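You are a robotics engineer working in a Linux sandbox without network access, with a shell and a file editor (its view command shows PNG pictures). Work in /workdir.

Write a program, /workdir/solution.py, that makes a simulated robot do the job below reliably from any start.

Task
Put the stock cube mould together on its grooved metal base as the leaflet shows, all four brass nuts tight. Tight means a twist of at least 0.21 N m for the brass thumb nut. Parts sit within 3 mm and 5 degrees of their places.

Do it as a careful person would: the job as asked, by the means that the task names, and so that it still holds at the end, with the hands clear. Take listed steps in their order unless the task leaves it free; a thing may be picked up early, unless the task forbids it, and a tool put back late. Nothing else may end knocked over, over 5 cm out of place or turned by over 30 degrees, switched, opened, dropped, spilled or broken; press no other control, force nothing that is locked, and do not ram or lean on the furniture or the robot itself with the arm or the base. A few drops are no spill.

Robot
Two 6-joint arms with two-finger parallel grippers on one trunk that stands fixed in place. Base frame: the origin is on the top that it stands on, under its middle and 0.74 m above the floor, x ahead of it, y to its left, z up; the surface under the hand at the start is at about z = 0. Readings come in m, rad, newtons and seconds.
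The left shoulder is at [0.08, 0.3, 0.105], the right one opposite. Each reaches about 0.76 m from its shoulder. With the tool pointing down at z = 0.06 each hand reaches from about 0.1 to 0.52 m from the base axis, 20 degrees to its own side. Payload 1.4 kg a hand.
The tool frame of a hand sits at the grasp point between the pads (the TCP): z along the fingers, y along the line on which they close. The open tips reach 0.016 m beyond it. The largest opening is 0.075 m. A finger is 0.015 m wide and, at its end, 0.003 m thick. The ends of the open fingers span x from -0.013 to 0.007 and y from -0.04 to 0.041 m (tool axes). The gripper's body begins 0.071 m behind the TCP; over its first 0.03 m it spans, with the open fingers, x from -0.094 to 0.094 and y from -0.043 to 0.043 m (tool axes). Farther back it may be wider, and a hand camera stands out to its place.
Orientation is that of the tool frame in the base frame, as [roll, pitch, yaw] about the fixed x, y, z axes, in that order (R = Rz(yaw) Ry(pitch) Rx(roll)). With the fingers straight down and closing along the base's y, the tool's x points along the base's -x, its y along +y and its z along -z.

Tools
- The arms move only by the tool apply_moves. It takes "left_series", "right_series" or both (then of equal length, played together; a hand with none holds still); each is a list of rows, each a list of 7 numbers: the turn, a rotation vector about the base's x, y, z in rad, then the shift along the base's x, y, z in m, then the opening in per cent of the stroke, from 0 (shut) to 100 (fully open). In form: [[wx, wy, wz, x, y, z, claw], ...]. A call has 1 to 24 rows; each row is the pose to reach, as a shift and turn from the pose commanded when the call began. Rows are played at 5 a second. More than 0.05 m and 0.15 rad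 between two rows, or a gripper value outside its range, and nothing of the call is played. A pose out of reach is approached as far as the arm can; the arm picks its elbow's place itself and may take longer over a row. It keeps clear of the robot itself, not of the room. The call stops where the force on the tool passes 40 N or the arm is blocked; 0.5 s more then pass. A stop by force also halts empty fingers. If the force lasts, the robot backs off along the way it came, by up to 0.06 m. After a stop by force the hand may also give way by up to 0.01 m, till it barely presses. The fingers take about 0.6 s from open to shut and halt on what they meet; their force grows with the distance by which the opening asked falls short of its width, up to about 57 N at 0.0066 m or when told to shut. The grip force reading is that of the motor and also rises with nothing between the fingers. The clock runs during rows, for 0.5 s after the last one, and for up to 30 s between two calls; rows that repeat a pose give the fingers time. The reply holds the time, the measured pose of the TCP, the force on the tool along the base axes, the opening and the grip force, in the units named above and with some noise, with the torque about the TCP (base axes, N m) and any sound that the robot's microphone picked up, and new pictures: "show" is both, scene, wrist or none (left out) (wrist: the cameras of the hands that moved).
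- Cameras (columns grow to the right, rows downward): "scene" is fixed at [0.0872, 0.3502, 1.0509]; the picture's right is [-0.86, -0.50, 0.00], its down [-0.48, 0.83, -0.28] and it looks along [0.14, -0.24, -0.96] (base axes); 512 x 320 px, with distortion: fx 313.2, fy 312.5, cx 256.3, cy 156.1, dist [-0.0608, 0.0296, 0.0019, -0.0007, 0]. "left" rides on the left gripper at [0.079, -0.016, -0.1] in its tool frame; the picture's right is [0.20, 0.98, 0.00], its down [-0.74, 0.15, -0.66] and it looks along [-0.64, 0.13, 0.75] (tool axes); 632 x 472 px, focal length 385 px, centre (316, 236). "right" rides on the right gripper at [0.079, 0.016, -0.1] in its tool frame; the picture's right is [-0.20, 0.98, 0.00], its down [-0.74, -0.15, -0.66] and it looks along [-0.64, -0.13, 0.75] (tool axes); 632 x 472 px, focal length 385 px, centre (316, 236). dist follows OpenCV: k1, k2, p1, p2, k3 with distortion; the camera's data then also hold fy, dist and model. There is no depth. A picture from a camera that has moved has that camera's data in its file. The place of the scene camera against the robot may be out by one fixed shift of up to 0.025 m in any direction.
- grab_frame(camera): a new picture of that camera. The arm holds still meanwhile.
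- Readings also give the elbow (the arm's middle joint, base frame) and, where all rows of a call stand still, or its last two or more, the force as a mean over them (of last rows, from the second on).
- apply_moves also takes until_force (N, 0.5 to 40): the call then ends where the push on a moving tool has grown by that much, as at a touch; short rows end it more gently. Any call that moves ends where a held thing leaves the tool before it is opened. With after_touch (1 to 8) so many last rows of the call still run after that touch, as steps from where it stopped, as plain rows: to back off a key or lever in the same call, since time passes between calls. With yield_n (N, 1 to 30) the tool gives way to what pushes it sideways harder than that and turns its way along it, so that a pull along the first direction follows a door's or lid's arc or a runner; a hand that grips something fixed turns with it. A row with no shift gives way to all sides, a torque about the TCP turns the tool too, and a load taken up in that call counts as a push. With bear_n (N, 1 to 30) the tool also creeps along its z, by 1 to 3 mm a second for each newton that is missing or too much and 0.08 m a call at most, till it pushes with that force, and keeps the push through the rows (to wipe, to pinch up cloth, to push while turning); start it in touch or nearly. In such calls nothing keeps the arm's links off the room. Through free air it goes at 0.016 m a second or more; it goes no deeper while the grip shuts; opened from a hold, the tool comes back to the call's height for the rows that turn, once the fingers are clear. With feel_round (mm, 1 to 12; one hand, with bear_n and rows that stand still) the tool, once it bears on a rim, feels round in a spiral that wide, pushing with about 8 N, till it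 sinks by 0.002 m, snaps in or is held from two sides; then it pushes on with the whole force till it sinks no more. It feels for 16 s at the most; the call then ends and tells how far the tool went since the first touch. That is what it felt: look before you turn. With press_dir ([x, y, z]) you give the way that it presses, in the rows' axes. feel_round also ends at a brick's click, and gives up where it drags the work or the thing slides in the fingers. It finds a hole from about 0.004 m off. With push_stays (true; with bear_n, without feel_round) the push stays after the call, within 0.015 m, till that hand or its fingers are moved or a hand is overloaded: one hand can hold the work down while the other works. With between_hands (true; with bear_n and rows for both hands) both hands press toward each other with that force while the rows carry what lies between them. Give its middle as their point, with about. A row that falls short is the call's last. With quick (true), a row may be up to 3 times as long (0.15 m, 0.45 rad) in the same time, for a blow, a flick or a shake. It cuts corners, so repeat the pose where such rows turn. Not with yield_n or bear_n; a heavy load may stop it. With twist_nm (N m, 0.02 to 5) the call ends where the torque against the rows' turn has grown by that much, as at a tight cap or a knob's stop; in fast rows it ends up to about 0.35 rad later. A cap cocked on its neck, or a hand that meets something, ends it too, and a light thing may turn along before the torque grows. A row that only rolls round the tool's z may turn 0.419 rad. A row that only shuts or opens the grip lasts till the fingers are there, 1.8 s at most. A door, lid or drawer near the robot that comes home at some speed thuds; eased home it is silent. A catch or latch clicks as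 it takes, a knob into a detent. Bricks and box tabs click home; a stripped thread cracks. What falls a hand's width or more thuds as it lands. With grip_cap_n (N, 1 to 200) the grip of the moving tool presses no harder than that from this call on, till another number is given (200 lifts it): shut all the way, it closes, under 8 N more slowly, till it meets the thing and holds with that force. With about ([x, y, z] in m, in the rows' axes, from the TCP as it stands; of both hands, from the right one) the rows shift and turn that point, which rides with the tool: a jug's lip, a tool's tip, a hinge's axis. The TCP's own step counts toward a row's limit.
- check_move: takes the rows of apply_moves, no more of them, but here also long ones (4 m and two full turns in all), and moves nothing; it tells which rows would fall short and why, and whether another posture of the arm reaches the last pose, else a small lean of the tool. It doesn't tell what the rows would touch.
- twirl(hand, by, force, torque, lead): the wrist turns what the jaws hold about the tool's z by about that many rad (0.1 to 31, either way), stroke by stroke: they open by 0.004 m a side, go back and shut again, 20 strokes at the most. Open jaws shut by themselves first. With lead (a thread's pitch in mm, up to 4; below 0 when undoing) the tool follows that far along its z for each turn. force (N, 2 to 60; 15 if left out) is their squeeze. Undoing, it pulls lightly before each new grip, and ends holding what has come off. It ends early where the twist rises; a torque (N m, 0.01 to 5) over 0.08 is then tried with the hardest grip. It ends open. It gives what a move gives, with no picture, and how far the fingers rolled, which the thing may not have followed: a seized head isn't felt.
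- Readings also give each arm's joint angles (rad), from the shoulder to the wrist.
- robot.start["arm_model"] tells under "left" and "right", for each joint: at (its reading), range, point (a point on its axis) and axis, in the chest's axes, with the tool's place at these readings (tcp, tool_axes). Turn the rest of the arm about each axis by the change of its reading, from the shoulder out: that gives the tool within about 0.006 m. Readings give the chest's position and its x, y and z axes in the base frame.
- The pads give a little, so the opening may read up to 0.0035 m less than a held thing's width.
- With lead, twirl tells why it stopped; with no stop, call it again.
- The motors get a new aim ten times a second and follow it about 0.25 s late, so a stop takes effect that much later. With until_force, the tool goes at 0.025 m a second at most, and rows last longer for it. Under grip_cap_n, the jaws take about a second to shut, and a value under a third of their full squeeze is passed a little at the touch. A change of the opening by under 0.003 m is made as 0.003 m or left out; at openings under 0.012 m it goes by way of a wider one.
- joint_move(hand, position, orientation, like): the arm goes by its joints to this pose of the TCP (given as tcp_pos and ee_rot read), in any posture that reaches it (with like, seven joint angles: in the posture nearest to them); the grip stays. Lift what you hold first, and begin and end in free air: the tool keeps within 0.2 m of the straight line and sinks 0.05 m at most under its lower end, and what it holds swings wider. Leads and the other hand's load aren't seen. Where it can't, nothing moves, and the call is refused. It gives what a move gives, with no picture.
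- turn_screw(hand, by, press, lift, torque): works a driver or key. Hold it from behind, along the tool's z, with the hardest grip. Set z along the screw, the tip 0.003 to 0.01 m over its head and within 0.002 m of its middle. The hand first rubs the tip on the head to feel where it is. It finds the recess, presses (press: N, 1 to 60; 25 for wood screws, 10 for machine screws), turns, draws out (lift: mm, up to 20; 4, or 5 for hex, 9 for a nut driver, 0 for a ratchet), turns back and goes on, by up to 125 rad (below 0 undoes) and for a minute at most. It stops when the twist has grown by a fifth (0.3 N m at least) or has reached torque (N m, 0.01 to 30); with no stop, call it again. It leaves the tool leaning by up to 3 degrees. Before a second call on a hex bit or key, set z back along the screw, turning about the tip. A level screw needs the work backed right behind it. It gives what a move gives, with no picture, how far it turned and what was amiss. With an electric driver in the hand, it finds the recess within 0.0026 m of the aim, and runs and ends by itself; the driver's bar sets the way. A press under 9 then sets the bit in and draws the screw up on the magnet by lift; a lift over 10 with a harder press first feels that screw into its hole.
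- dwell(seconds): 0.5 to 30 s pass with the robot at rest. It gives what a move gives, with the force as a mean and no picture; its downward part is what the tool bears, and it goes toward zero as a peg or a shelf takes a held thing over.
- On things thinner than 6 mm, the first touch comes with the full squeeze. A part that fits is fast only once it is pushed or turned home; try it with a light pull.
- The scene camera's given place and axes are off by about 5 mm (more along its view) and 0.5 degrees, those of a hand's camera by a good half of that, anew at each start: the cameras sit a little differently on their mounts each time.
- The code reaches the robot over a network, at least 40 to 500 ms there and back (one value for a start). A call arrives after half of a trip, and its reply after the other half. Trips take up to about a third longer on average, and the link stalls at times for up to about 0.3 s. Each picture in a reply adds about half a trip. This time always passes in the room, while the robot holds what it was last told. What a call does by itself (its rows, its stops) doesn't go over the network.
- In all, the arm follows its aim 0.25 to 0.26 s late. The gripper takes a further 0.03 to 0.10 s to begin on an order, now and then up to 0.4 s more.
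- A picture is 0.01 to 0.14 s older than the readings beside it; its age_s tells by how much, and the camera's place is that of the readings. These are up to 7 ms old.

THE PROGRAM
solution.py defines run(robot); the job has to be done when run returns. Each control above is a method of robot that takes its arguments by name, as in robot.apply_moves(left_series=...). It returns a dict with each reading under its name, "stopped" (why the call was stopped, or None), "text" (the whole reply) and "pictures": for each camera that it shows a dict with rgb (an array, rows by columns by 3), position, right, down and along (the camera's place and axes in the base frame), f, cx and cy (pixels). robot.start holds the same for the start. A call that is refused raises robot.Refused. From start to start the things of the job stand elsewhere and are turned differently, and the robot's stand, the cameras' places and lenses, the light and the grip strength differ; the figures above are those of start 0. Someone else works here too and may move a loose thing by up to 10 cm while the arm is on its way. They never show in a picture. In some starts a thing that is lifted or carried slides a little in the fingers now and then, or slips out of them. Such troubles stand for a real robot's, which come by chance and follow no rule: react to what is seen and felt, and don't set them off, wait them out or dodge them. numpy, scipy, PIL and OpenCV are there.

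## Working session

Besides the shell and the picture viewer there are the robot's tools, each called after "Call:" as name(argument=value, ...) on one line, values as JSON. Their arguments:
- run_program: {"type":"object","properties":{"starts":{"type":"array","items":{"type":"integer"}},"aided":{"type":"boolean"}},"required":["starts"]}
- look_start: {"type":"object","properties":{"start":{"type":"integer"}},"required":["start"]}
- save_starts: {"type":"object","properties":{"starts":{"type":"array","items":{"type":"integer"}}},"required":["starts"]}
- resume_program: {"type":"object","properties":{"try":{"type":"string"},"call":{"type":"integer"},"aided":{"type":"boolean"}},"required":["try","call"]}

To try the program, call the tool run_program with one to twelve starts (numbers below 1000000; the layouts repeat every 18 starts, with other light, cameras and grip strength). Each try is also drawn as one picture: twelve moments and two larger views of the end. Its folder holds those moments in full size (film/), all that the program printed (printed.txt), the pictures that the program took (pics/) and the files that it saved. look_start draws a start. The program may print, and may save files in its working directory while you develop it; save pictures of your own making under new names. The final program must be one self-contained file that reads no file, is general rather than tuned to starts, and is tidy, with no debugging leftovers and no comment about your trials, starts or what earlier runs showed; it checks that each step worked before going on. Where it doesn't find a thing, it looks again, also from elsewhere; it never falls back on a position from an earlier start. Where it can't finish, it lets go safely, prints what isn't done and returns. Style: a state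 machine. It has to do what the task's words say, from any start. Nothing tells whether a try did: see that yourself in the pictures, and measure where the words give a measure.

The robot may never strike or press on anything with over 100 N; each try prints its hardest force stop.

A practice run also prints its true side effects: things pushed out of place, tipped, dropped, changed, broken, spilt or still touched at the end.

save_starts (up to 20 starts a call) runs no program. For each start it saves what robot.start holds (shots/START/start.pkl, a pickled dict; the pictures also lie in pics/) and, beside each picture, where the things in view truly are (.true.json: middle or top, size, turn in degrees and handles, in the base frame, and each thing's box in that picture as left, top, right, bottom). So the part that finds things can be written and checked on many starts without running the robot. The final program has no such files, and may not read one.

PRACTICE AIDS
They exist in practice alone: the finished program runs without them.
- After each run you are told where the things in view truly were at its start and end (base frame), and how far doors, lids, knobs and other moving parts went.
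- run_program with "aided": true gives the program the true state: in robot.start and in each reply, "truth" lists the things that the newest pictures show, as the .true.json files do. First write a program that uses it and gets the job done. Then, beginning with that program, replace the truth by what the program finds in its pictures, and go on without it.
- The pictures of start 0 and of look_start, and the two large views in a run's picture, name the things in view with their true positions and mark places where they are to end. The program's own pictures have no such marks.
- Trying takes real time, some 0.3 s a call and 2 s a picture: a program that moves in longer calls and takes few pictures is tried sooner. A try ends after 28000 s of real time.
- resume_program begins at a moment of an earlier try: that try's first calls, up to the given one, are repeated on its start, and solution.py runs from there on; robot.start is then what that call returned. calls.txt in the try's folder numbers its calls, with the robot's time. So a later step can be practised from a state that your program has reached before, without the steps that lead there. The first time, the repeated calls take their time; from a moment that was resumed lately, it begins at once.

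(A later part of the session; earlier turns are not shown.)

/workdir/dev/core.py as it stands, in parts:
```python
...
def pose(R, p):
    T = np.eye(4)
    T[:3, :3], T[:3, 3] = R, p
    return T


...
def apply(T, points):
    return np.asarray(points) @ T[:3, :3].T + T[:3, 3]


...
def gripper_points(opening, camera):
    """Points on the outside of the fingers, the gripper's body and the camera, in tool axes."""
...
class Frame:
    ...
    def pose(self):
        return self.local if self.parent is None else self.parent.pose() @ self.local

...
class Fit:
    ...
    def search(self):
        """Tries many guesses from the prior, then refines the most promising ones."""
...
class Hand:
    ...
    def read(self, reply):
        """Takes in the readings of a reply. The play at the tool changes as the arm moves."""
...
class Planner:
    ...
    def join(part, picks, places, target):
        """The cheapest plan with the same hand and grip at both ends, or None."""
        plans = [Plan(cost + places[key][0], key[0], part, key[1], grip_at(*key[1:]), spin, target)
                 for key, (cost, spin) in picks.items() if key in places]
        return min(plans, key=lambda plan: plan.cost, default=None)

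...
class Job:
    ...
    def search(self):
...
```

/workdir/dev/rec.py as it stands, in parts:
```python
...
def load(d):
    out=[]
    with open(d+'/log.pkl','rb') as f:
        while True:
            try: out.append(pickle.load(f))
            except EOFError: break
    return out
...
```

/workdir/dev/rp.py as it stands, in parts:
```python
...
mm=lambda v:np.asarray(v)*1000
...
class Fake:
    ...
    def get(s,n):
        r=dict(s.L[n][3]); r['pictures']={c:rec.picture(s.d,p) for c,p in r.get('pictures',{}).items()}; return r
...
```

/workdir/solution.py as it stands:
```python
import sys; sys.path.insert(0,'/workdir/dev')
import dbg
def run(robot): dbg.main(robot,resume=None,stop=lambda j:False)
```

```bash
cd /workdir && sed -n "925,1000p" runs/019_start1/dbg.txt | grep -v "obs l\|open 0.042" | cut -c1-330
```

```text
[736]   trace [ 0.6  0.2  0.2  0.6  1.  -2. ] F [3.  0.  0.3] T [-20.  40.  10.]  
[737]       nut [ 59.9 -80.   68.1] TRUTH [0.341, 0.184, 0.076] inbase [-61.1  79.8  76. ] yaw -99.0 tilt 0 [0.068, 0.084]
[738]   open 0 -> 0.0267 21.4 F [2.8 0.  0.4] T [-30. 100. -10.]
[739]   trace [ -0.1  -1.1   0.4 -10.   -4.5 -14.9] F [2.4 0.2 1.3] T [  10. -100.   10.]  
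[742]   trace [-0.  -0.2 -0.1 -3.3 -0.4  1. ] F [ 2.2 -0.6  0.5] T [-10.  40. -20.]  
[743]       nut [ 59.9 -79.9  67.4] TRUTH [0.341, 0.184, 0.076] inbase [-61.1  79.8  76. ] yaw 80.0 tilt 0 [0.068, 0.084]
[744]   open 0 -> 0.0267 21.0 F [1.1 1.4 0.4] T [-80.  70. -10.]
[745]   trace [ -0.3  -1.   -0.2  -8.   -7.3 -18.4] F [2.3 0.4 0.4] T [  20. -110.   40.]  
[748]   trace [-0.9  0.2  0.   0.3  1.1 -4.5] F [ 3.4 -0.7  0.9] T [-20. 120. -30.]  
[749]       nut [ 59.9 -79.9  66.8] TRUTH [0.341, 0.184, 0.075] inbase [-61.1  79.8  75. ] yaw -101.0 tilt 0 [0.067, 0.083]
[749] STATE screw 2203s
[749] STATE tighten 2203s
[749] STROKES left tilt 0.0 span 3.2 0.6s
[751]   travel left [ 0.4  0.7 -0.  -3.4 -6.1 -7.2]
[752]       nut [ 60.  -79.9  66.4] TRUTH [0.341, 0.184, 0.075] inbase [-61.1  79.8  75. ] yaw -101.0 tilt 0 [0.067, 0.083]
[753]   go [0.1 1.  0.  4.2 1.1 0.3] F [ 0.9 -0.8  1. ]
[754]   trace [-1.1  0.  -0.1 -2.2  0.7  6.3] F [ 2.  -0.5  0.2] T [-10.   0. -10.]  
[755]       nut [ 60.  -80.   66.5] TRUTH [0.341, 0.184, 0.075] inbase [-61.1  79.8  75. ] yaw -101.0 tilt 0 [0.067, 0.083]
[756]   open 0 -> 0.0265 27.2 F [0.8 1.1 0.7] T [-120.   70.  -30.]
[758]   trace [ 0.1 -0.4  0.2  2.6 -2.1 -8.1] F [ 2.2 -1.2  1.3] T [ 30. 200.   0.]  
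[761]   trace [ 1.7 -0.9 -0.   1.1  2.5 -4.2] F [1.7 0.3 0.6] T [ 20.  90. -30.]  
[762]       nut [ 59.9 -79.9  66.2] TRUTH [0.341, 0.184, 0.074] inbase [-61.1  79.8  74. ] yaw 77.0 tilt 0 [0.066, 0.082]
[763]   open 0 -> 0.0269 21.1 F [ 0.9 -0.6  0.4] T [   0. -130.   20.]
[765]   trace [ -0.2   0.7   0.2   7.7   1.5 -22.1] F [ 1.5 -0.9  0.6] T [   0. -110.  100.]  
[768]   trace [-0.5 -0.1 -0.  -3.8 -1.   1.8] F [1.8 0.1 0.9] T [-10.  60. -10.]  
[769]       nut [ 59.9 -80.   65.8] TRUTH [0.341, 0.184, 0.074] inbase [-61.1  79.8  74. ] yaw -46.0 tilt 0 [0.066, 0.082]
[770]   open 0 -> 0.027 21.1 F [1.4 0.4 2. ] T [-10. -60. -30.]
[771]   trace [   -1.4    -0.9    -0.1   -13.      0.9 -2437.3] F [ 1.7 -0.7  1.7] T [120.  30. -10.]  stopped in row 10 (left hand): the torque grew by the amount asked; the commanded pose is now the measured one
[774]   trace [ 1.7  0.2  0.2  0.   4.1 -4.2] F [ 2.1 -1.1  0.8] T [-10.  40. -10.]  
[775]       nut [ 59.9 -80.   65.8] TRUTH [0.341, 0.184, 0.074] inbase [-61.1  79.8  74. ] yaw -46.0 tilt 0 [0.066, 0.082]
[776]   open 0 -> 0.027 20.4 F [ 2.5 -0.1  1.4] T [-50. 120. -50.]
[777]   trace [   -0.4    -0.8     0.3   -16.7    -0.1 -2950.4] F [ 0.5 -0.1  0.4] T [   0. -190.   60.]  stopped in row 4 (left hand): the torque grew by the amount asked; the commanded pose is now the measured one
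[780]   trace [-0.8 -1.9  1.1  1.5  0.2  0.6] F [1.9 0.3 0.3] T [  0.  10. -30.]  
[781]       nut [ 59.9 -80.   65.8] TRUTH [0.341, 0.184, 0.074] inbase [-61.1  79.8  74. ] yaw -47.0 tilt 0 [0.066, 0.082]
[782]   open 0 -> 0.027 21.1 F [-0.8  1.2 -0.1] T [-60. -10. -50.]
[783]   trace [   -1.9    -2.      0.6    -9.6    13.9 -2421.8] F [ 1.4 -1.   1.7] T [150.  60.   0.]  stopped in row 10 (left hand): the torque grew by the amount asked; the commanded pose is now the measured one
[786]   trace [ 1.   1.7 -0.1  1.2  1.2  1.3] F [2.8 0.4 0.3] T [ 10.  30. -10.]  
[787]       nut [ 59.9 -80.   65.8] TRUTH [0.341, 0.184, 0.074] inbase [-61.1  79.8  74. ] yaw -47.0 tilt 0 [0.066, 0.082]
[788]   open 0 -> 0.0272 21.0 F [1.1 0.9 0. ] T [-10. -70. -30.]
[789]   trace [  -16.6    -0.3     0.2    61.5    53.9 -1510. ] F [-2.3  1.8 -1.8] T [ 40. -20.  10.]  stopped in row 18 (left hand): the held thing left the tool; the commanded pose is now the measured one
[792]   trace [-0.9  0.6  0.8 -0.1 -3.9  6.3] F [ 1.8 -0.1  0.6] T [ 30.  30. -10.]  
[793]       nut [ 59.9 -80.   65.7] TRUTH [0.341, 0.184, 0.074] inbase [-61.1  79.8  74. ] yaw -48.0 tilt 0 [0.066, 0.082]
[794]   open 0 -> 0.027 21.5 F [ 1.5 -0.2  0. ] T [ 10.  30. -30.]
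[795]   trace [  -22.6     4.6     0.4    85.5    64.  -1401.9] F [-0.2  0.8 -0.5] T [ 20. -70. -10.]  stopped in row 19 (left hand): the held thing left the tool; the commanded pose is now the measured one
[798]   trace [ 4.4 -0.8 -0.4 19.9  2.3  6.3] F [2.  0.5 0.7] T [-10. -10. -30.]  
[799]       nut [ 59.9 -80.   65.8] TRUTH [0.341, 0.184, 0.074] inbase [-61.1  79.8  74. ] yaw -49.0 tilt 0 [0.066, 0.082]
[800]   settle 1 [ 1.8  0.5  1.5 20.3 -2.2  9. ]
[801]       nut [ 60.  -80.   65.8] TRUTH [0.341, 0.184, 0.074] inbase [-61.1  79.8  74. ] yaw -49.0 tilt 0 [0.066, 0.082]
[802]   open 0 -> 0.027 26.3 F [-1.7  2.1  0.3] T [-30. 130. -10.]
[804]   trace [ -0.2   1.5   0.4   5.6  -7.4 -27.6] F [ 1.4 -1.   1.2] T [  10. -200.  150.]  
[807]   trace [-1.4 -0.4 -1.2 -1.3 -1.   1.3] F [1.9 0.1 1.8] T [-10.  50. -10.]  
```

```bash
cd /workdir && cat > dev/tw.py <<'E'
import sys,re,numpy as np
for r in sys.argv[1:]:
    L=open(f'/workdir/runs/{r}/dbg.txt').read().split('\n'); on=False; out=[]
    for i,l in enumerate(L):
        if 'STATE' in l: on='tighten' in l
        if on and 'STROKES' in l: out.append('\n'+l[:50])
        if on and 'open 0 ->' in l:
            g=l.split()[5]; t=L[i+1]; m=re.search(r'T \[(.*?)\]',t)
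            y=next((re.search(r'yaw (\S+)',x).group(1) for x in L[i+1:i+8] if 'yaw' in x and 'nut' in x),'?')
            if m: out.append(f"{'S' if 'torque grew' in t else 'L' if 'left the tool' in t else ''}{float(m.group(1).split()[2]):.0f}/{y[:-2]}")
    print(r,' '.join(out)[:900])
E
python3 dev/tw.py 019_start0 019_start1 019_start3; python3 - <<'E'
import sys; sys.path.insert(0,'/workdir/dev')
import rec,collections
for r in ('019_start0','019_start1','019_start3','019_start2'):
    L=rec.load('/workdir/runs/'+r)
    c=collections.Counter(k for e in L for k in e[3]); print({k:v for k,v in c.items() if v<len(L)-5})
    print([(e[0],e[3][k]) for e in L for k in e[3] if 'sound' in k or 'hear' in k][:10])
e=[e for e in rec.load('/workdir/runs/019_start1') if e[0]==771][0]; print(e[3]['text'])
E
```

```text
019_start0 
[838] STROKES left tilt 0.2 span 2.8 0.5s 70/-8 70/-166 30/35 230/-88 240/-92 200/-95 170/ 
[901] STROKES left tilt 0.2 span 2.8 0.6s 170/-99 0/-101 70/-103 S-30/-103 100/-104 110/-106 140/-107 160/-108 140/-109 180/-109 170/-110 170/-111 290/-112 180/-112 240/-113 190/-114 180/-114 200/-115 210/-115 220/-116 210/-116 200/-117 200/-117 70/ 
[1080] STROKES left tilt 0.2 span 2.7 0.8s 120/ 
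[1093] STROKES left tilt 0.2 span 2.8 0.8s 80/-143 90/-143 90/-143 70/-143 80/-143 140/-143 90/-143 110/-143 100/-143 70/-143 110/-143 140/-143 130/-143 90/-143 50/-143 140/-143 80/-143 70/-144 110/-144 110/-144 60/-144 150/-144 120/-144 140/ 
[1272] STROKES left tilt 0.2 span 2.8 0.8s 70/-144 90/-144 190/-144 170/-144 180/-144 180/-144 80/-144 230/-144 190/-144 120/-144 180/-144 180/-144 210/-144 110/-145 220/-145 220/-145 190/-145 240/-145 250/-145 250/-145 230/-145 160/-145 240/-145 230/ 
[1450] STR
019_start1 
[749] STROKES left tilt 0.0 span 3.2 0.6s 0/77 100/-46 S-10/-46 S60/-47 S0/-47 L10/-48 L-10/-49 150/-49 140/-50 170/-51 200/-51 S40/-51 S40/-51 S50/-51 L0/-52 S-50/-52 130/-52 200/-53 S20/-53 L50/-53 S-20/ 
[895] STROKES left tilt 0.0 span 3.2 1.1s 170/-54 210/-55 200/-55 210/-56 210/-56 160/-57 S0/-57 S0/-57 270/-57 S-20/-57 S30/-57 210/-58 240/-58 210/-59 S-30/-59 260/-59 S10/-59 270/-59 220/-60 270/-60 230/ 
[1042] STROKES left tilt 0.0 span 3.2 1.0s 250/-61 250/-61 250/-61 270/-61 -10/-62 -10/-62 260/-62 L0/-62 210/-63 320/-63 270/-63 210/-63 250/-63 230/-64 350/-64 240/-64 240/-64 300/-64 190/-65 200/-65 200/ 
[1197] STROKES left tilt 0.0 span 3.2 1.0s 230/-65 250/-65 250/-65 230/-66 300/-66 260/-66 230/-66 210/-66 S20/-66 L-10/-66 210/-66 190/-67 310/-67 210/-67 180/-67 240/-67 280/-68 160/-68 170/-68 160/-68 150/ 
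[1350] STROKES left tilt 0.0 span 3.2 1.0s 160/-68 140/-68 180/-69
019_start3 
[861] STROKES left tilt 0.1 span 3.2 0.5s 90/64 -10/-114 160/139 160/133 220/131 220/129 210/126 110/125 -30/123 -20/122 40/121 130/121 50/120 110/120 80/119 110/118 70/117 200/116 120/115 60/114 60/ 
[1016] STROKES left tilt 0.1 span 3.2 0.9s 90/113 110/112 130/112 160/111 L40/111 170/110 150/110 180/109 150/109 170/108 230/108 220/108 190/107 270/107 L-30/107 190/107 240/106 140/106 230/106 260/106 240/ 
[1173] STROKES left tilt 0.1 span 3.2 0.9s 220/106 210/105 170/105 220/105 L-20/105 -30/ 
[1222] STROKES left tilt 0.1 span 3.2 0.9s 260/105 290/105 230/104 260/104 220/104 240/104 L-10/104 240/103 200/103 L0/103 290/103 200/103 300/102 260/102 L10/102 300/102 280/102 220/102 230/101 310/101 260/ 
[1388] STROKES left tilt 0.1 span 3.2 0.9s 250/101 260/101 320/100 190/100 240/100 250/100 180/100 L30/99 240/99 340/99 200/99 240/99 300/98 L10/98 120/98 300/98 120/98 150/98 150/98 270/97 
{'arm_model': 1, 'left_mean force': 982, 'right_mean force': 982, "left joints allow a turn about the tool's z of": 2031, "right joints allow a turn about the tool's z of": 137, 'taken': 2, 'left hand out of reach, approached as far as the arm can': 3, 'stopped in row 4 (left hand)': 4, 'stopped in row 3 (left hand)': 1}
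[]
{'arm_model': 1, 'left_mean force': 1027, 'right_mean force': 1027, "left joints allow a turn about the tool's z of": 1999, "right joints allow a turn about the tool's z of": 102, 'stopped in row 10 (left hand)': 2, 'stopped in row 4 (left hand)': 10, 'stopped in row 18 (left hand)': 2, 'stopped in row 19 (left hand)': 3, 'stopped in row 5 (left hand)': 4, 'stopped in row 20 (left hand)': 3, 'stopped in row 11 (left hand)': 1, 'stopped in row 16 (left hand)': 2, 'stopped in row 6 (left hand)': 4, 'stopped in row 7 (left hand)': 2, 'stopped in row 9 (left hand)': 5, 'stopped in row 3 (left hand)': 5, 'stopped in row 13 (left hand)': 1, 'stopped in row 23 (left hand)': 2, 'stopped in row 14 (left hand)': 2, 'stopped in row 22 (left hand)': 1, 'stopped in row 24 (left hand)': 2, 'stopped in row 15 (left hand)': 1, 'taken': 1}
[]
{'arm_model': 1, 'left_mean force': 995, 'right_mean force': 995, "left joints allow a turn about the tool's z of": 1869, "right joints allow a turn about the tool's z of": 309, 'stopped in row 9 (left hand)': 8, 'stopped in row 5 (left hand)': 2, 'stopped in row 8 (left hand)': 1, 'stopped in row 2 (left hand)': 2, 'stopped in row 6 (left hand)': 3, 'stopped in row 24 (left hand)': 1, 'stopped in row 23 (left hand)': 1, 'taken': 1}
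[]
{'arm_model': 1, 'left_mean force': 72, 'right_mean force': 72, "left joints allow a turn about the tool's z of": 100, "right joints allow a turn about the tool's z of": 15, 'stopped in row 4 (left hand)': 1, 'taken': 1}
[]
clock: 1560.5
left_tcp_pos: [0.3436, 0.1833, 0.087]
left_ee_rot: [-3.135, -0.009, -2.157]
left_force: [1.7, -0.7, 1.7]
left_ft_torque: [0.12, 0.03, -0.01]
left_opening: 0.0265
left_grasp_force: 26.4
left_joint angles: [0.248, 0.182, 0.0, 1.778, 1.178, 1.56, 1.234]
left_elbow: [0.1261, 0.2829, 0.365]
right_tcp_pos: [0.1058, -0.5025, 0.1509]
right_ee_rot: [-3.105, -0.038, 1.787]
right_force: [0.3, -1.0, 0.6]
right_ft_torque: [0.01, 0.0, 0.01]
right_opening: 0.0418
right_grasp_force: 0.1
right_joint angles: [-1.326, -0.04, 0.0, 1.77, 1.45, 1.606, 0.028]
right_elbow: [0.062, -0.3091, 0.3689]
left joints allow a turn about the tool's z of: [3.491, -0.698]
chest position: [-0.0001, -0.0, 0.105]
chest axes: [[1.0, 0.0, 0.0], [0.0, 1.0, 0.0], [0.0, 0.0, 1.0]]
stopped in row 10 (left hand): the torque grew by the amount asked; the commanded pose is now the measured one
```

```bash
cd /workdir && tail -32 runs/019_start2/dbg.txt | cut -c1-260; ls runs/019_start2/im | tail -4; grep -h STROKES runs/019_start[03]/dbg.txt | cut -d' ' -f2-7 | uniq -c
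```

```text
[92]       rel [-0.8 -1.5 44.4 -0.2  5.7 -6.4] TRUTH [0.366, 0.056, 0.074] inbase [ -0.3 -16.   74. ] yaw -90.0 tilt 0 [0.056, 0.093]
[93]   go [-1.7  0.3  1.7  0.1 -0.4  0.7] F [ 2.2 -2.4 -0.6]
[94]    obs l OK b482:0.82 l75:0.85 0.5s F [ 2.5 -2.7 -0.4] op 4.1
[94]       rel [  2.7   1.8  14.3   1.  -43.1   0.6] TRUTH [0.369, 0.054, 0.044] inbase [  1.8 -13.   44. ] yaw -89.0 tilt 2 [0.023, 0.066]
[96]   settle 2 [-0.8 -0.9 -1.4 10.1 -0.1 -1.4]
[97]    obs l OK b487:0.83 l75:0.84 0.1s F [ 1.4 -0.5 -0.7] op 4.1
[97]       rel [  2.7   1.1  17.3   1.9 -54.6   2.3] TRUTH [0.368, 0.054, 0.047] inbase [  1.8 -14.   47. ] yaw -89.0 tilt 3 [0.025, 0.07]
[98]   trace [-0.6  0.1  0.1  4.1 -3.1 -2.2] F [-2.9  3.   0. ] T [ 70.   0. -50.] TRUTH [0.367, 0.056, 0.03] inbase [ -0.3 -15.   30. ] yaw -89.0 tilt 0 [0.012, 0.048] 
[99]    obs l OK b446:0.81 l54:0.80 | b447:0.81 l54:0.82 0.8s F [-1.5  1.5 -1.9] op 4.1
[99]       rel [ 0.2  0.   0.1 -2.  -3.1  1.8] TRUTH [0.367, 0.056, 0.03] inbase [ -0.3 -15.   30. ] yaw -89.0 tilt 0 [0.012, 0.048]
[101]   open 0.018 -> 0.0181 0.0 F [-1.8  2.2 -0.7] T [-20.   0. -10.]
[102]   go [ 0.8 -0.3  0.8 -3.8 -5.8  0.2] F [ 0.3  0.2 -1.4]
[102] STATE inspect 285s
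[103]    obs l OK b579:0.82 l110:0.81 0.5s F [ 0.7 -1.2 -1. ] op 18.1
[103] INSPECT long slat#12 True [ 0.2 -0.   0.2 -0.1  3.6  1.9] TRUTH [0.367, 0.056, 0.03] inbase [ -0.3 -15.   30. ] yaw -89.0 tilt 0 [0.012, 0.048]
[103] STATE choose 286s
[103] PLAN (0.33, 'left', 'long slat#13', 'tilt', 0.0, array([ 0.,  0., 36.]), 'seat', array([ 0., 45., 12.])) 0.2s
[103] STATE pick 286s
[104]   travel left [-0.3 -0.5 -4.3 -2.5 -0.9 -0.7]
[105]    obs l OK l245:0.84 l96:0.83 0.1s F [-0.3 -0.8  0.8] op 18.1
[106]   go [ 0.8  1.2  1.1  5.7 -3.8  0.1] F [ 1.4 -0.1  1. ]
[107]    obs l OK l240:0.80 l115:0.84 0.1s F [0.9 0.9 1.7] op 18.1
[108]   go [ 0.8  0.7 -0.3  4.   3.5 -3.7] F [-0.6  0.9  2.1]
[109]    obs l OK l226:0.81 l118:0.89 0.1s F [-0.9 -0.4  1.3] op 18.1
[110]   open 0 -> 0.0043 53.3 F [ 0.9 -0.6  3.1] T [-150.  -10.   30.]
[111] SETBACK the left arm was stopped: stopped in row 4 (left hand): the held thing left the tool; the commanded pose is now the measured one
[111] STATE recover 297s
[111] LAST ["lbow: [0.0631, -0.316, 0.3692]\nleft joints allow a turn about the tool's z of: [0.873, -3.491]\nchest position: [0.0, -0.0001, 0.1052]\nchest axes: [[1.0, 0.0, 0.0], [0.0, 1.0, 0.0], [0.0, 0.0, 1.0]]\nstopped in row 4 (left hand): the held thing 
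[112]   open 0 -> 0.0 40.1 F [-0.6 -0.7 -0.4] T [  0. -20. -20.]
[112] STATE give_up 298s
[112] LAST ["75\nright_grasp_force: 0.0\nright_joint angles: [-1.365, -0.014, 0.0, 1.758, 1.415, 1.541, -0.03]\nright_elbow: [0.0631, -0.316, 0.3692]\nleft joints allow a turn about the tool's z of: [0.873, -3.491]\nchest position: [0.0, -0.0001, 0.1052]\nches
[115]   travel left [-0.1  0.9  1.4  3.1 -1.8  7.6]
0107_left.png
0109_left.png
0113_left.png
0116_scene.png
      2 STROKES left tilt 0.0 span 3.2
      1 STROKES left tilt 0.1 span 3.2
      1 STROKES left tilt 0.2 span 2.6
      2 STROKES left tilt 0.2 span 2.8
      1 STROKES left tilt 0.2 span 2.7
      6 STROKES left tilt 0.2 span 2.8
      1 STROKES right tilt 0.3 span 2.4
      1 STROKES left tilt 0.0 span 3.2
      1 STROKES right tilt 0.0 span 3.2
     10 STROKES left tilt 0.1 span 3.2
```

```bash
cd /workdir && for r in 4 5; do n=$(grep -n "SETBACK.*body" runs/019_start$r/dbg.txt | head -1 | cut -d: -f1); sed -n "$((n-9)),$((n+1))p" runs/019_start$r/dbg.txt | cut -c1-200; done; grep -n "PLAN" runs/019_start5/dbg.txt | sed -n 11,22p | cut -c1-170; cd dev; python3 - <<'E'
from rp import *
for r in ('019_start4','019_start5'):
    L=rec.load('/workdir/runs/'+r); st=L[0][3]
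    for e in L:
        if 'meet the robot' in e[3].get('text',''):
            s='left' if 'left_series' in e[2] else 'right'; d=e[3]
            T=pose(Rotation.from_euler('xyz',d[s+'_ee_rot']).as_matrix(),d[s+'_tcp_pos']); b=apply(T,(-0.037,0,-0.082))
            g=apply(T,gripper_points(0.042,(0.079,-0.016 if s=='left' else 0.016,-0.1)))
            print(r,e[0],s,mm(T[:3,3]),np.round(d[s+'_ee_rot'],2).tolist(),d[s+'_joint angles'],mm(np.linalg.norm(b-(0.041,0.3 if s=='left' else -0.3,0.009))).round(),mm(np.linalg.norm(g[:,:2],axis=1).min()).round())
E
```

```text
[527]   go [-0.1  0.2 -2.4 -3.5  7.7  0.4] F [-2.9 -1.7 -2.7]
[527] STATE inspect 1335s
[528]    obs r OK b631:0.86 n84:0.83 0.6s F [-3.4 -1.2 -1.1] op 41.8
[528] INSPECT nut#7 True [-0.3 -0.2  0.4 -5.1 -3.9 -0. ] TRUTH [0.455, -0.142, 0.081] inbase [60.3 79.6 81. ] yaw -117.0 tilt 0 [0.073, 0.089]
[528] STATE choose 1337s
[528] PLAN (1.73, 'right', 'nut#9', 'tilt', 0.3, array([-4.7,  0. , 20.3]), 'seat', array([ 60., -80.,  73.])) 0.3s
[528] STATE pick 1337s
[530]   travel right [ -1.6   0.7  -0.2  12.9  -3.8 -12.3]
[531]    obs r OK n84:0.84 0.4s F [ 0.8 -0.9  1.7] op 41.8
[532] SETBACK the right arm was stopped: row 2 (row 2: the arm would meet the robot's body; short by 0.004 m and 0.0 rad)
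[532] STATE recover 1344s
[528] PLAN (1.3, 'left', 'nut#8', 'tilt', 0.6, array([-9. ,  0. , 18.2]), 'seat', array([-60., -80.,  73.])) 0.4s
[528] STATE pick 1355s
[529]   travel left [ 0.2  1.7 -1.1  1.3 -6.9  2.1]
[530]    obs l OK n85:0.77 | n85:0.78 0.4s F [0.1 0.1 0.4] op 42.2
[531]   go [ 0.4 -0.4 -0.1 -2.1 -3.2  1.3] F [ 1.  -1.4  0.6]
[532]    obs l OK n85:0.66 | n85:0.72 0.5s F [-0.2 -0.3  1.7] op 42.2
[534]   settle 2 [-1.  -1.8  0.  -0.7 -3.2  1.2]
[535]    obs l OK n85:0.71 | n85:0.74 0.4s F [ 0.3 -1.2  1.7] op 42.2
[538]   settle 3 [-0.8 -2.  -0.1 -0.2 -3.2  1.2]
[539] SETBACK the left arm was stopped: row 1 (row 1: the arm would meet the robot's body; short by 0.02 m and 0.0 rad)
[539] STATE recover 1369s
490:[346] PLAN (0.64, 'left', 'lid#1', 'tilt', 0.4, array([-6.2,  0. , 30.7]), 'seat', array([ 0.,  0., 41.])) 0.1s
527:[376] PLAN (0.52, 'left', 'bar#5', 'tilt', 0.0, array([ 0.,  0., 20.]), 'seat', array([60.,  0., 54.])) 0.6s
628:[443] PLAN (0.67, 'left', 'bar#4', 'tilt', 0.1, array([-1.6,  0. , 19.9]), 'seat', array([-60.,   0.,  54.])) 0.3s
657:[464] PLAN (0.2, 'left', 'nut#9', 'tilt', 0.0, array([ 0.,  0., 21.]), 'seat', array([-60.,  80.,  73.])) 1.6s
684:[485] PLAN (0.25, 'left', 'nut#7', 'tilt', 0.0, array([ 0.,  0., 21.]), 'seat', array([60., 80., 73.])) 0.9s
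711:[504] PLAN (0.44, 'left', 'nut#6', 'tilt', 0.5, array([-7.7,  0. , 19. ]), 'seat', array([ 60., -80.,  73.])) 0.9s
743:[528] PLAN (1.3, 'left', 'nut#8', 'tilt', 0.6, array([-9. ,  0. , 18.2]), 'seat', array([-60., -80.,  73.])) 0.4s
757:[540] PLAN (1.3, 'left', 'nut#8', 'tilt', 0.6, array([-9. ,  0. , 18.2]), 'seat', array([-60., -80.,  73.])) 0.3s
766:[544] PLAN (1.29, 'left', 'nut#8', 'tilt', 0.6, array([-9. ,  0. , 18.2]), 'seat', array([-60., -80.,  73.])) 0.5s
779:[552] PLAN (1.29, 'left', 'nut#8', 'tilt', 0.6, array([-9. ,  0. , 18.2]), 'seat', array([-60., -80.,  73.])) 0.3s
792:[560] PLAN (1.29, 'left', 'nut#8', 'tilt', 0.6, array([-9. ,  0. , 18.2]), 'seat', array([-60., -80.,  73.])) 0.3s
801:[564] PLAN (1.29, 'left', 'nut#8', 'tilt', 0.6, array([-9. ,  0. , 18.2]), 'seat', array([-60., -80.,  73.])) 0.4s
019_start4 532 right [  82.6 -437.2   43. ] [-3.1, 0.28, 2.72] [-1.4, -0.613, 0.0, 2.557, 1.009, 1.363, -0.955] 194.0 342.0
019_start4 538 right [  82.9 -437.4   42.1] [-3.1, 0.28, 2.72] [-1.401, -0.618, 0.0, 2.562, 1.004, 1.361, -0.953] 194.0 342.0
019_start4 544 right [  84.1 -436.8   43.2] [-3.1, 0.28, 2.72] [-1.393, -0.627, 0.0, 2.562, 1.005, 1.363, -0.946] 194.0 341.0
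019_start4 550 right [  82.  -438.1   42.7] [-3.09, 0.29, 2.73] [-1.41, -0.625, 0.0, 2.564, 1.004, 1.358, -0.969] 193.0 343.0
019_start4 559 right [  82.1 -439.2   43.7] [-3.08, 0.29, 2.72] [-1.398, -0.639, 0.0, 2.567, 0.995, 1.374, -0.946] 194.0 341.0
019_start4 565 right [  81.7 -436.6   43.5] [-3.09, 0.29, 2.73] [-1.407, -0.637, 0.0, 2.566, 1.009, 1.363, -0.963] 193.0 340.0
019_start4 569 right [  82.5 -437.2   47. ] [-3.08, 0.29, 2.73] [-1.405, -0.642, 0.0, 2.555, 1.019, 1.361, -0.96] 195.0 340.0
019_start4 575 right [  81.6 -438.7   43.3] [-3.08, 0.29, 2.73] [-1.41, -0.637, 0.0, 2.566, 1.0, 1.361, -0.965] 193.0 342.0
019_start4 581 right [  81.5 -438.4   43.8] [-3.09, 0.29, 2.73] [-1.41, -0.63, 0.0, 2.562, 1.005, 1.361, -0.965] 194.0 342.0
019_start5 539 left [ 113.9 -181.7   42.1] [-3.12, 0.57, 1.32] [1.407, 0.541, 0.0, 1.513, 0.565, 1.326, -0.358] 491.0 120.0
019_start5 543 left [ 110.6 -180.5   51.7] [-3.12, 0.57, 1.31] [1.415, 0.529, 0.0, 1.494, 0.6, 1.332, -0.356] 493.0 117.0
019_start5 551 left [ 113.6 -181.3   38. ] [-3.12, 0.57, 1.32] [1.408, 0.539, 0.0, 1.538, 0.538, 1.33, -0.351] 490.0 118.0
019_start5 559 left [ 114.3 -181.3   45.3] [-3.12, 0.57, 1.32] [1.408, 0.534, 0.0, 1.515, 0.567, 1.333, -0.353] 492.0 119.0
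019_start5 563 left [ 112.6 -181.3   48.5] [-3.11, 0.56, 1.32] [1.408, 0.539, 0.0, 1.491, 0.599, 1.323, -0.358] 493.0 119.0
019_start5 567 left [ 111.  -180.2   44.8] [-3.12, 0.57, 1.31] [1.414, 0.529, 0.0, 1.525, 0.562, 1.332, -0.356] 490.0 116.0
019_start5 573 left [ 112.4 -180.9   42.4] [-3.12, 0.57, 1.32] [1.41, 0.539, 0.0, 1.517, 0.565, 1.33, -0.353] 491.0 117.0
019_start5 579 left [ 112.8 -180.3   38.9] [-3.11, 0.57, 1.33] [1.408, 0.541, 0.0, 1.531, 0.552, 1.328, -0.351] 489.0 117.0
019_start5 585 left [ 112.6 -181.7   46.8] [-3.12, 0.57, 1.32] [1.41, 0.531, 0.0, 1.513, 0.569, 1.328, -0.356] 492.0 118.0
```

```bash
cd /workdir && cat runs/018_start9/solution.py 2>/dev/null | head -50; ls runs/018_start9; head -5 runs/018_start9/calls.txt | cut -c1-200; python3 - <<'E'
import pickle
P=pickle.load(open('/workdir/runs/018_start9/probe.pkl','rb')); print(len(P))
for p in P[:3]+[p for p in P if 'body' in p[3]][:2]: print(repr(p[3][:420]))
E
cat runs/018_start9/printed.txt | head
```

```text
import sys; sys.path.insert(0,'/workdir/dev')
from core import *
import pickle
def run(robot):
    b=Bench(robot); rng=np.random.default_rng(0); out=[]
    for h in b.hands: b.park(h)
    for h in b.hands:
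        b.travel(h,h.stance(-0.7,0.33)); o=b.hands[h is b.hands[0]]
        here=h.chain.tool(h.q+h.slack); n=0
        while n<330:
            mode=rng.random()
            if mode<0.75: p=(rng.uniform(0.0,0.26),h.outward*rng.uniform(-0.33,0.16),rng.uniform(0.02,0.15))
            else:
                a=rng.uniform(-2,2); p=h.chain.foot+np.r_[rng.uniform(0.08,0.2)*np.array([np.cos(a),np.sin(a)]),rng.uniform(0.02,0.15)]
            T=tool_down(p,h.heading_to(flat(*p))+rng.uniform(-2,2),rng.choice([0,0,0.2,0.4]))
            q,room=h.solve(T)
            if room<0.04: continue
            n+=1; rows=[]
            for s in (0.34,0.67,1):
                M=h.chain.tool(h.q+(q-h.q)*s); rows.append([*turn_of(M[:3,:3]@here[:3,:3].T).tolist(),*(M[:3,3]-here[:3,3]).tolist(),60.0])
            r=robot.check_move(**{h.side+'_series':rows}); out.append((h.side,q,o.q,r['text']))
        b.park(h)
    pickle.dump(out,open('probe.pkl','wb')); print(h.reply['left_elbow'],h.reply['right_elbow'])
calls.txt
film
film.png
pics
printed.txt
probe.pkl
solution.py
1 3.6 s apply_moves
2 7.5 s apply_moves
3 13.2 s apply_moves
4 15.5 s apply_moves
5 16.0 s check_move
660
'every row is in reach'
'every row is in reach'
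'every row is in reach'
"left hand would fall short: row 3 (row 3: the arm would meet the robot's body; short by 0.046 m and 0.035 rad; no clear posture reaches the last pose from here; it does with the tool turned by [-0.506, 0.105, 0.0] rad about the base axes)"
"left hand would fall short: row 3 (row 3: the arm would meet the robot's body; short by 0.082 m and 0.0 rad; no clear posture reaches the last pose from here)"
[0.063, 0.3141, 0.369] [0.0638, -0.3149, 0.3689]
```

```bash
cd /workdir && sed -n 527,600p runs/019_start5/dbg.txt | grep -v "obs l OK" | cut -c1-190
```

```text
[376] PLAN (0.52, 'left', 'bar#5', 'tilt', 0.0, array([ 0.,  0., 20.]), 'seat', array([60.,  0., 54.])) 0.6s
[376] STATE pick 900s
[377]   travel left [  1.4   1.   -0.4   2.6   1.1 -13.1]
[379]   go [ -0.3   1.9  -1.1  -2.4  -2.1 -10.9] F [-0.2  0.3  1.1]
[381]   go [ 0.4 -0.5  0.9 -0.3 -1.1 -3.2] F [ 1.5 -0.3  0.9]
[383]   open 0 -> 0.0228 59.0 F [-0.4 -0.4  1.2] T [60. 20.  0.]
[384]   go [ 0.3 -0.1  3.9 -5.  -3.6 -0.5] F [ 0.5 -0.1 -2.5]
[385] STATE place 916s
[386]   travel left [ -1.7  -0.4  -1.5  -9.6   4.2 -10.4]
[387]       rel [ 2.2  0.2 61.6 15.3 -0.8 10.7] TRUTH [0.325, 0.283, 0.121] inbase [-61.    1.1 121. ] yaw -177.0 tilt 1 [0.114, 0.128]
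[388]   go [ 1.1  0.5 -0.4 10.1  0.7  7.7] F [ 2.6 -0.8 -0.1]
[389]       rel [-0.6 -1.  31.  -8.1  1.6 -7. ] TRUTH [0.322, 0.281, 0.09] inbase [-59.1  -1.9  90. ] yaw -178.0 tilt 1 [0.083, 0.097]
[390]   trace [-0.5 -0.3 -1.   7.4  0.9 -0.7] F [ 2.2 -0.3  4.1] T [  0. 180.  20.] TRUTH [0.323, 0.282, 0.061] inbase [-60.1  -0.9  61. ] yaw -178.0 tilt 1 [0.054, 0.067] 
[391]       rel [ 0.  -0.6  2.  -7.8 14.9  3.9] TRUTH [0.323, 0.282, 0.061] inbase [-60.1  -0.9  61. ] yaw -178.0 tilt 1 [0.054, 0.067]
[392]   go [ 0.2 -0.5  0.9  4.7 -6.9 -2.8] F [ 0.2 -0.2 -2.3]
[393]       rel [ 0.7  0.1 29.2 -4.5  7.5  2.8] TRUTH [0.323, 0.283, 0.087] inbase [-61.1  -0.9  87. ] yaw -178.0 tilt 1 [0.08, 0.095]
[394]   trace [-0.4  0.1 -2.1  2.3  2.1 -1.8] F [ 2.1 -0.2  5. ] T [-30. 160. -20.] TRUTH [0.323, 0.282, 0.061] inbase [-60.1  -0.9  61. ] yaw -178.0 tilt 1 [0.054, 0.068] 
[395]   trace [ 0.   0.2 -1.8 -1.6  9.8  1.2] F [ 0.6 -1.1  1.1] T [ 20. 160.  70.] TRUTH [0.323, 0.282, 0.061] inbase [-60.1  -0.9  61. ] yaw -178.0 tilt 1 [0.054, 0.068] 
[396]       rel [-1.6 -1.9  3.9 -2.   7.3 -1.2] TRUTH [0.323, 0.282, 0.061] inbase [-60.1  -0.9  61. ] yaw -178.0 tilt 1 [0.054, 0.068]
[397]   go [-0.5 -0.4  1.5  1.   2.2  0.5] F [ 1.6 -1.1 -1.4]
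[398]       rel [ 1.   0.3 28.3 -2.  -2.5 -1.3] TRUTH [0.324, 0.283, 0.086] inbase [-61.    0.1  86. ] yaw -178.0 tilt 1 [0.078, 0.095]
[399]   settle 1 [ 0.4 -0.6 -0.1  1.3  0.1  1. ]
[400]       rel [ 0.1  0.3 30.  -1.8 -0.7 -1.3] TRUTH [0.323, 0.283, 0.088] inbase [-61.1  -0.9  88. ] yaw -178.0 tilt 1 [0.08, 0.096]
[401]   trace [-0.5 -0.3 -2.4  0.6  0.5 -2. ] F [0.6 0.1 4.6] T [-10. 240.   0.] TRUTH [0.323, 0.283, 0.061] inbase [-61.1  -0.9  61. ] yaw -178.0 tilt 1 [0.053, 0.069] 
[402]   trace [-1.1  0.  -2.8 -0.6  9.2 -2.1] F [1.9 1.1 1.7] T [-20. 140. -20.] TRUTH [0.324, 0.282, 0.062] inbase [-60.    0.1  62. ] yaw -178.0 tilt 1 [0.053, 0.07] 
[403]       rel [ 1.1 -0.2  3.  -0.7 -9.5  2.9] TRUTH [0.324, 0.282, 0.062] inbase [-60.    0.1  62. ] yaw -178.0 tilt 1 [0.053, 0.07]
[403] SETBACK the bar doesn't go home
[403] STATE recover 1009s
[403] LAST ["right_grasp_force: 0.1\nright_joint angles: [-1.368, -0.028, 0.0, 1.752, 1.407, 1.545, -0.023]\nright_elbow: [0.0629, -0.3121, 0.3691]\nleft joints allow a turn about the tool's
[404]   open 0 -> 0.0228 58.7 F [ 2.5 -0.3  1.1] T [-30. 110.  10.]
[405]   go [-0.2 -0.  -1.2 -1.  -0.2  1.7] F [-0.6  0.3 -2.4]
[405] STATE choose 1018s
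[405] STATE place 1018s
[406]   travel left [-0.5 -0.1  0.5 -1.6 -0.4  1.2]
[407]       rel [ 0.9 -0.3 59.9  3.6  1.3  0.2] TRUTH [0.323, 0.283, 0.119] inbase [-61.1  -0.9 119. ] yaw -178.0 tilt 1 [0.111, 0.126]
[408]   go [ 0.  -0.5 -0.3 -1.3 -3.1  2.2] F [ 2.  -0.9  0.7]
[409]       rel [ 0.2  0.2 30.   1.4  3.5 -1.9] TRUTH [0.323, 0.283, 0.088] inbase [-61.1  -0.9  88. ] yaw -178.0 tilt 1 [0.081, 0.095]
[410]   trace [-0.2 -0.2 -1.3  1.4  1.  -0.6] F [ 2.1 -0.5  6.5] T [ 80. 220.   0.] TRUTH [0.323, 0.282, 0.06] inbase [-60.1  -0.9  60. ] yaw -178.0 tilt 1 [0.054, 0.066] 
[411]       rel [-0.3 -0.3  1.7 -4.2 15.5  2. ] TRUTH [0.323, 0.282, 0.06] inbase [-60.1  -0.9  60. ] yaw -178.0 tilt 1 [0.054, 0.066]
[412]   go [ 0.6 -0.3  1.   1.2 -0.9 -2.2] F [ 1.7  0.1 -1.7]
[413]       rel [-0.6  0.1 29.3 -1.9  1.1  2.7] TRUTH [0.323, 0.283, 0.087] inbase [-61.1  -0.9  87. ] yaw -178.0 tilt 1 [0.08, 0.095]
[414]   trace [ 0.2 -0.  -1.  -1.7  0.1 -0.9] F [0.7 0.7 5.4] T [-30. 210. -30.] TRUTH [0.323, 0.282, 0.06] inbase [-60.1  -0.9  60. ] yaw -178.0 tilt 0 [0.054, 0.066] 
[415]       rel [-0.5 -1.   2.3  1.8 16.3  4.6] TRUTH [0.323, 0.282, 0.06] inbase [-60.1  -0.9  60. ] yaw -178.0 tilt 0 [0.054, 0.066]
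[416]   go [ 0.1  0.1  0.8 -3.4  3.8  1.5] F [-1.6 -0.5 -2.2]
[417]       rel [ 0.4  0.2 29.3  1.5 -4.  -0.8] TRUTH [0.324, 0.283, 0.087] inbase [-61.    0.1  87. ] yaw -178.0 tilt 1 [0.079, 0.095]
[418]   trace [ 0.2  0.1 -1.   1.1 -3.2  4.2] F [ 1.9 -0.2  7.8] T [ 20. 160.  30.] TRUTH [0.323, 0.282, 0.06] inbase [-60.1  -0.9  60. ] yaw -178.0 tilt 1 [0.054, 0.066] 
[419]       rel [ 1.2 -0.5  1.3 -2.8 18.5 -2.5] TRUTH [0.323, 0.282, 0.06] inbase [-60.1  -0.9  60. ] yaw -178.0 tilt 1 [0.054, 0.066]
[419] SETBACK the bar doesn't go home
[419] STATE recover 1073s
[419] LAST ["rce: 0.1\nright_joint angles: [-1.368, -0.028, 0.0, 1.752, 1.407, 1.545, -0.023]\nright_elbow: [0.0629, -0.3121, 0.3691]\nleft joints allow a turn about the tool's z of: [2.269,
[420]   open 0 -> 0.0228 58.4 F [2.2 0.  7.5] T [40. 40. 10.]
[421]   go [ 1.4 -1.8  0.9  0.2 -4.7 -3.4] F [ 0.1 -0.6 -1.8]
[421] STATE choose 1085s
[421] STATE place 1085s
[422]   travel left [-1.7 -0.6  1.5 -3.8  3.4  5.1]
```

```bash
cd /workdir && n=$(grep -n "SETBACK the long" runs/019_start5/dbg.txt | head -1 | cut -d: -f1); sed -n "$((n-44)),$((n+75))p" runs/019_start5/dbg.txt | grep  "PLAN\|trace\|rel\|SETB\|INSPECT" | cut -c1-170 | sed 's/TRUTH \[[^]]*\]//'
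```

```text
[50] INSPECT long slat#12 True [-0.3 -0.3 -0.   1.5 -0.8 -1.2]  inbase [-0.4 45.  30. ] yaw 92.0 tilt 0 [0.012, 0.048]
[50] PLAN (0.25, 'left', 'long slat#13', 'tilt', 0.0, array([ 0.,  0., 36.]), 'seat', array([  0., -15.,  12.])) 0.2s
[63]       rel [  1.4  -0.5  47.   -9.4 -15.4   6.4]  inbase [ 1.5 15.  77. ] yaw 93.0 tilt 1 [0.057, 0.097]
[65]       rel [  0.1   1.6  17.2   7.5 -32.1  -3.3]  inbase [-0.4 17.  47. ] yaw 92.0 tilt 2 [0.026, 0.068]
[69]       rel [  3.1  -0.9  15.9  -6.8 -48.   -3. ]  inbase [ 2.5 14.9 46. ] yaw 92.0 tilt 3 [0.023, 0.068]
[70]   trace [-1.  -0.5 -7.4 -1.6 16.8  1.6] F [-1.9  1.2  6.5] T [-100.   60.   10.]  inbase [-1.4 17.1 38. ] yaw 92.0 tilt 1 [0.02, 0.056] 
[71]       rel [-1.1  1.8  8.1 18.6  3.  -1.5]  inbase [-1.4 17.1 38. ] yaw 92.0 tilt 1 [0.02, 0.056]
[73]       rel [  2.9  -1.6  15.4  -1.4 -46.6   1.9]  inbase [ 2.5 13.9 45. ] yaw 92.0 tilt 3 [0.023, 0.068]
[75]       rel [  2.9  -0.8  15.9   0.4 -46.9   3. ]  inbase [ 2.5 14.9 46. ] yaw 92.0 tilt 3 [0.023, 0.068]
[76]   trace [-2.3 -0.5 -7.4 -1.5 12.5  5.8] F [-0.6  1.3  7. ] T [-100.   20.  -40.]  inbase [-1.4 18.1 38. ] yaw 92.0 tilt 1 [0.02, 0.056] 
[77]       rel [-1.2  2.9  8.2 13.9  2.8 -4.9]  inbase [-1.4 18.1 38. ] yaw 92.0 tilt 1 [0.02, 0.056]
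[79]       rel [  3.8  -0.9  14.   -3.1 -41.6  -2.9]  inbase [ 3.5 14.9 44. ] yaw 92.0 tilt 3 [0.021, 0.066]
[83]       rel [  3.4   0.5  17.1   5.4 -45.7  -0.5]  inbase [ 2.6 15.9 47. ] yaw 92.0 tilt 3 [0.024, 0.069]
[84]   trace [-2.4 -0.4 -7.7 -0.7 15.9  1.6] F [-2.4  1.9  6. ] T [-110.   50.  -10.]  inbase [-1.4 18.1 38. ] yaw 92.0 tilt 1 [0.02, 0.056] 
[85]       rel [-1.1  2.8  8.3 17.5  2.5 -0.6]  inbase [-1.4 18.1 38. ] yaw 92.0 tilt 1 [0.02, 0.056]
[85] SETBACK the long slat doesn't go home
[89]       rel [ 2.6  1.8 44.8 -4.6 18.7  4.1]  inbase [ 3.6 17.9 75. ] yaw 92.0 tilt 1 [0.056, 0.094]
[91]       rel [  3.4   1.3  18.   10.  -45.8   5.5]  inbase [ 3.6 16.9 48. ] yaw 92.0 tilt 4 [0.024, 0.072]
[95]       rel [  5.6   3.1  15.7   1.  -59.9  -1. ]  inbase [ 5.7 18.8 45. ] yaw 92.0 tilt 5 [0.02, 0.071]
[99]       rel [  3.   -1.4  16.4  -8.  -41.9  -3.2]  inbase [ 2.5 14.9 46. ] yaw 92.0 tilt 3 [0.023, 0.069]
[101]   trace [ -0.7  -1.7  -7.6 -13.6  13.3   0.1] F [-2.4  1.3  5.2] T [ 90. -20.  10.]  inbase [-1.4 16.1 38. ] yaw 92.0 tilt 1 [0.02, 0.056
[102]       rel [-1.7  1.1  8.4 17.  14.1 -3. ]  inbase [-1.4 16.1 38. ] yaw 92.0 tilt 1 [0.02, 0.056]
[104]       rel [  1.6   0.6  17.9   8.9 -40.7   4.5]  inbase [ 1.6 16.  47. ] yaw 92.0 tilt 3 [0.025, 0.07]
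[106]       rel [  3.8  -0.5  16.   -8.2 -54.5  -2.8]  inbase [ 3.5 14.9 46. ] yaw 92.0 tilt 4 [0.022, 0.069]
[107]   trace [ -2.8  -3.7  -7.8 -17.9  20.   -6.8] F [-2.5  3.4  5. ] T [-350.   30.  -70.]  inbase [-4.3 19.2 38. ] yaw 93.0 tilt 2 [0.02, 0.
[108]       rel [-5.1  4.   8.5 22.3 18.3  8. ]  inbase [-4.3 19.2 38. ] yaw 92.0 tilt 2 [0.02, 0.056]
[110]       rel [  2.9   0.7  17.    4.2 -45.7   0.6]  inbase [ 2.6 15.9 46. ] yaw 92.0 tilt 4 [0.023, 0.07]
[111]   trace [ -5.9  -4.   -7.9 -19.2  25.8  -6. ] F [-2.7  2.   5.4] T [-90. -10. -40.]  inbase [-5.2 22.2 38. ] yaw 93.0 tilt 2 [0.02, 0.056
[112]       rel [-5.9  7.3  8.9 31.1 18.1  8.8]  inbase [-5.2 22.2 38. ] yaw 93.0 tilt 2 [0.02, 0.056]
[112] SETBACK the long slat doesn't go home
[116]       rel [ 4.6  4.1 42.9  6.8 -7.9 -6. ]  inbase [ 4.7 19.8 73. ] yaw 92.0 tilt 1 [0.053, 0.092]
[118]       rel [  2.3  -1.4  17.    2.4 -46.1   1. ]  inbase [ 1.5 14.  47. ] yaw 92.0 tilt 3 [0.023, 0.07]
[122]       rel [  3.9   0.7  17.8  -8.7 -46.    2.3]  inbase [ 3.6 16.9 47. ] yaw 92.0 tilt 3 [0.024, 0.071]
[126]       rel [  1.9  -3.5  14.6 -16.5 -43.9   3.5]  inbase [ 1.4 12.  44. ] yaw 92.0 tilt 3 [0.021, 0.067]
[130]   trace [ 0.  -0.8  0.  -4.5 -1.2 -3.5] F [-3.1  1.5  2. ] T [200.  10. -20.]  inbase [-0.4 16.  30. ] yaw 92.0 tilt 0 [0.012, 0.048] 
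[131]       rel [-1.1 -0.1  0.6  1.8  8.1  3.5]  inbase [-0.4 16.  30. ] yaw 92.0 tilt 0 [0.012, 0.048]
[135] INSPECT long slat#13 True [-0.3  0.   0.   0.6 -1.4  1.4]  inbase [-0.4 16.  30. ] yaw 92.0 tilt 0 [0.012, 0.048]
[135] PLAN (0.25, 'left', 'long slat#11', 'tilt', 0.0, array([ 0.,  0., 36.]), 'seat', array([ 0., 15., 12.])) 0.2s
```

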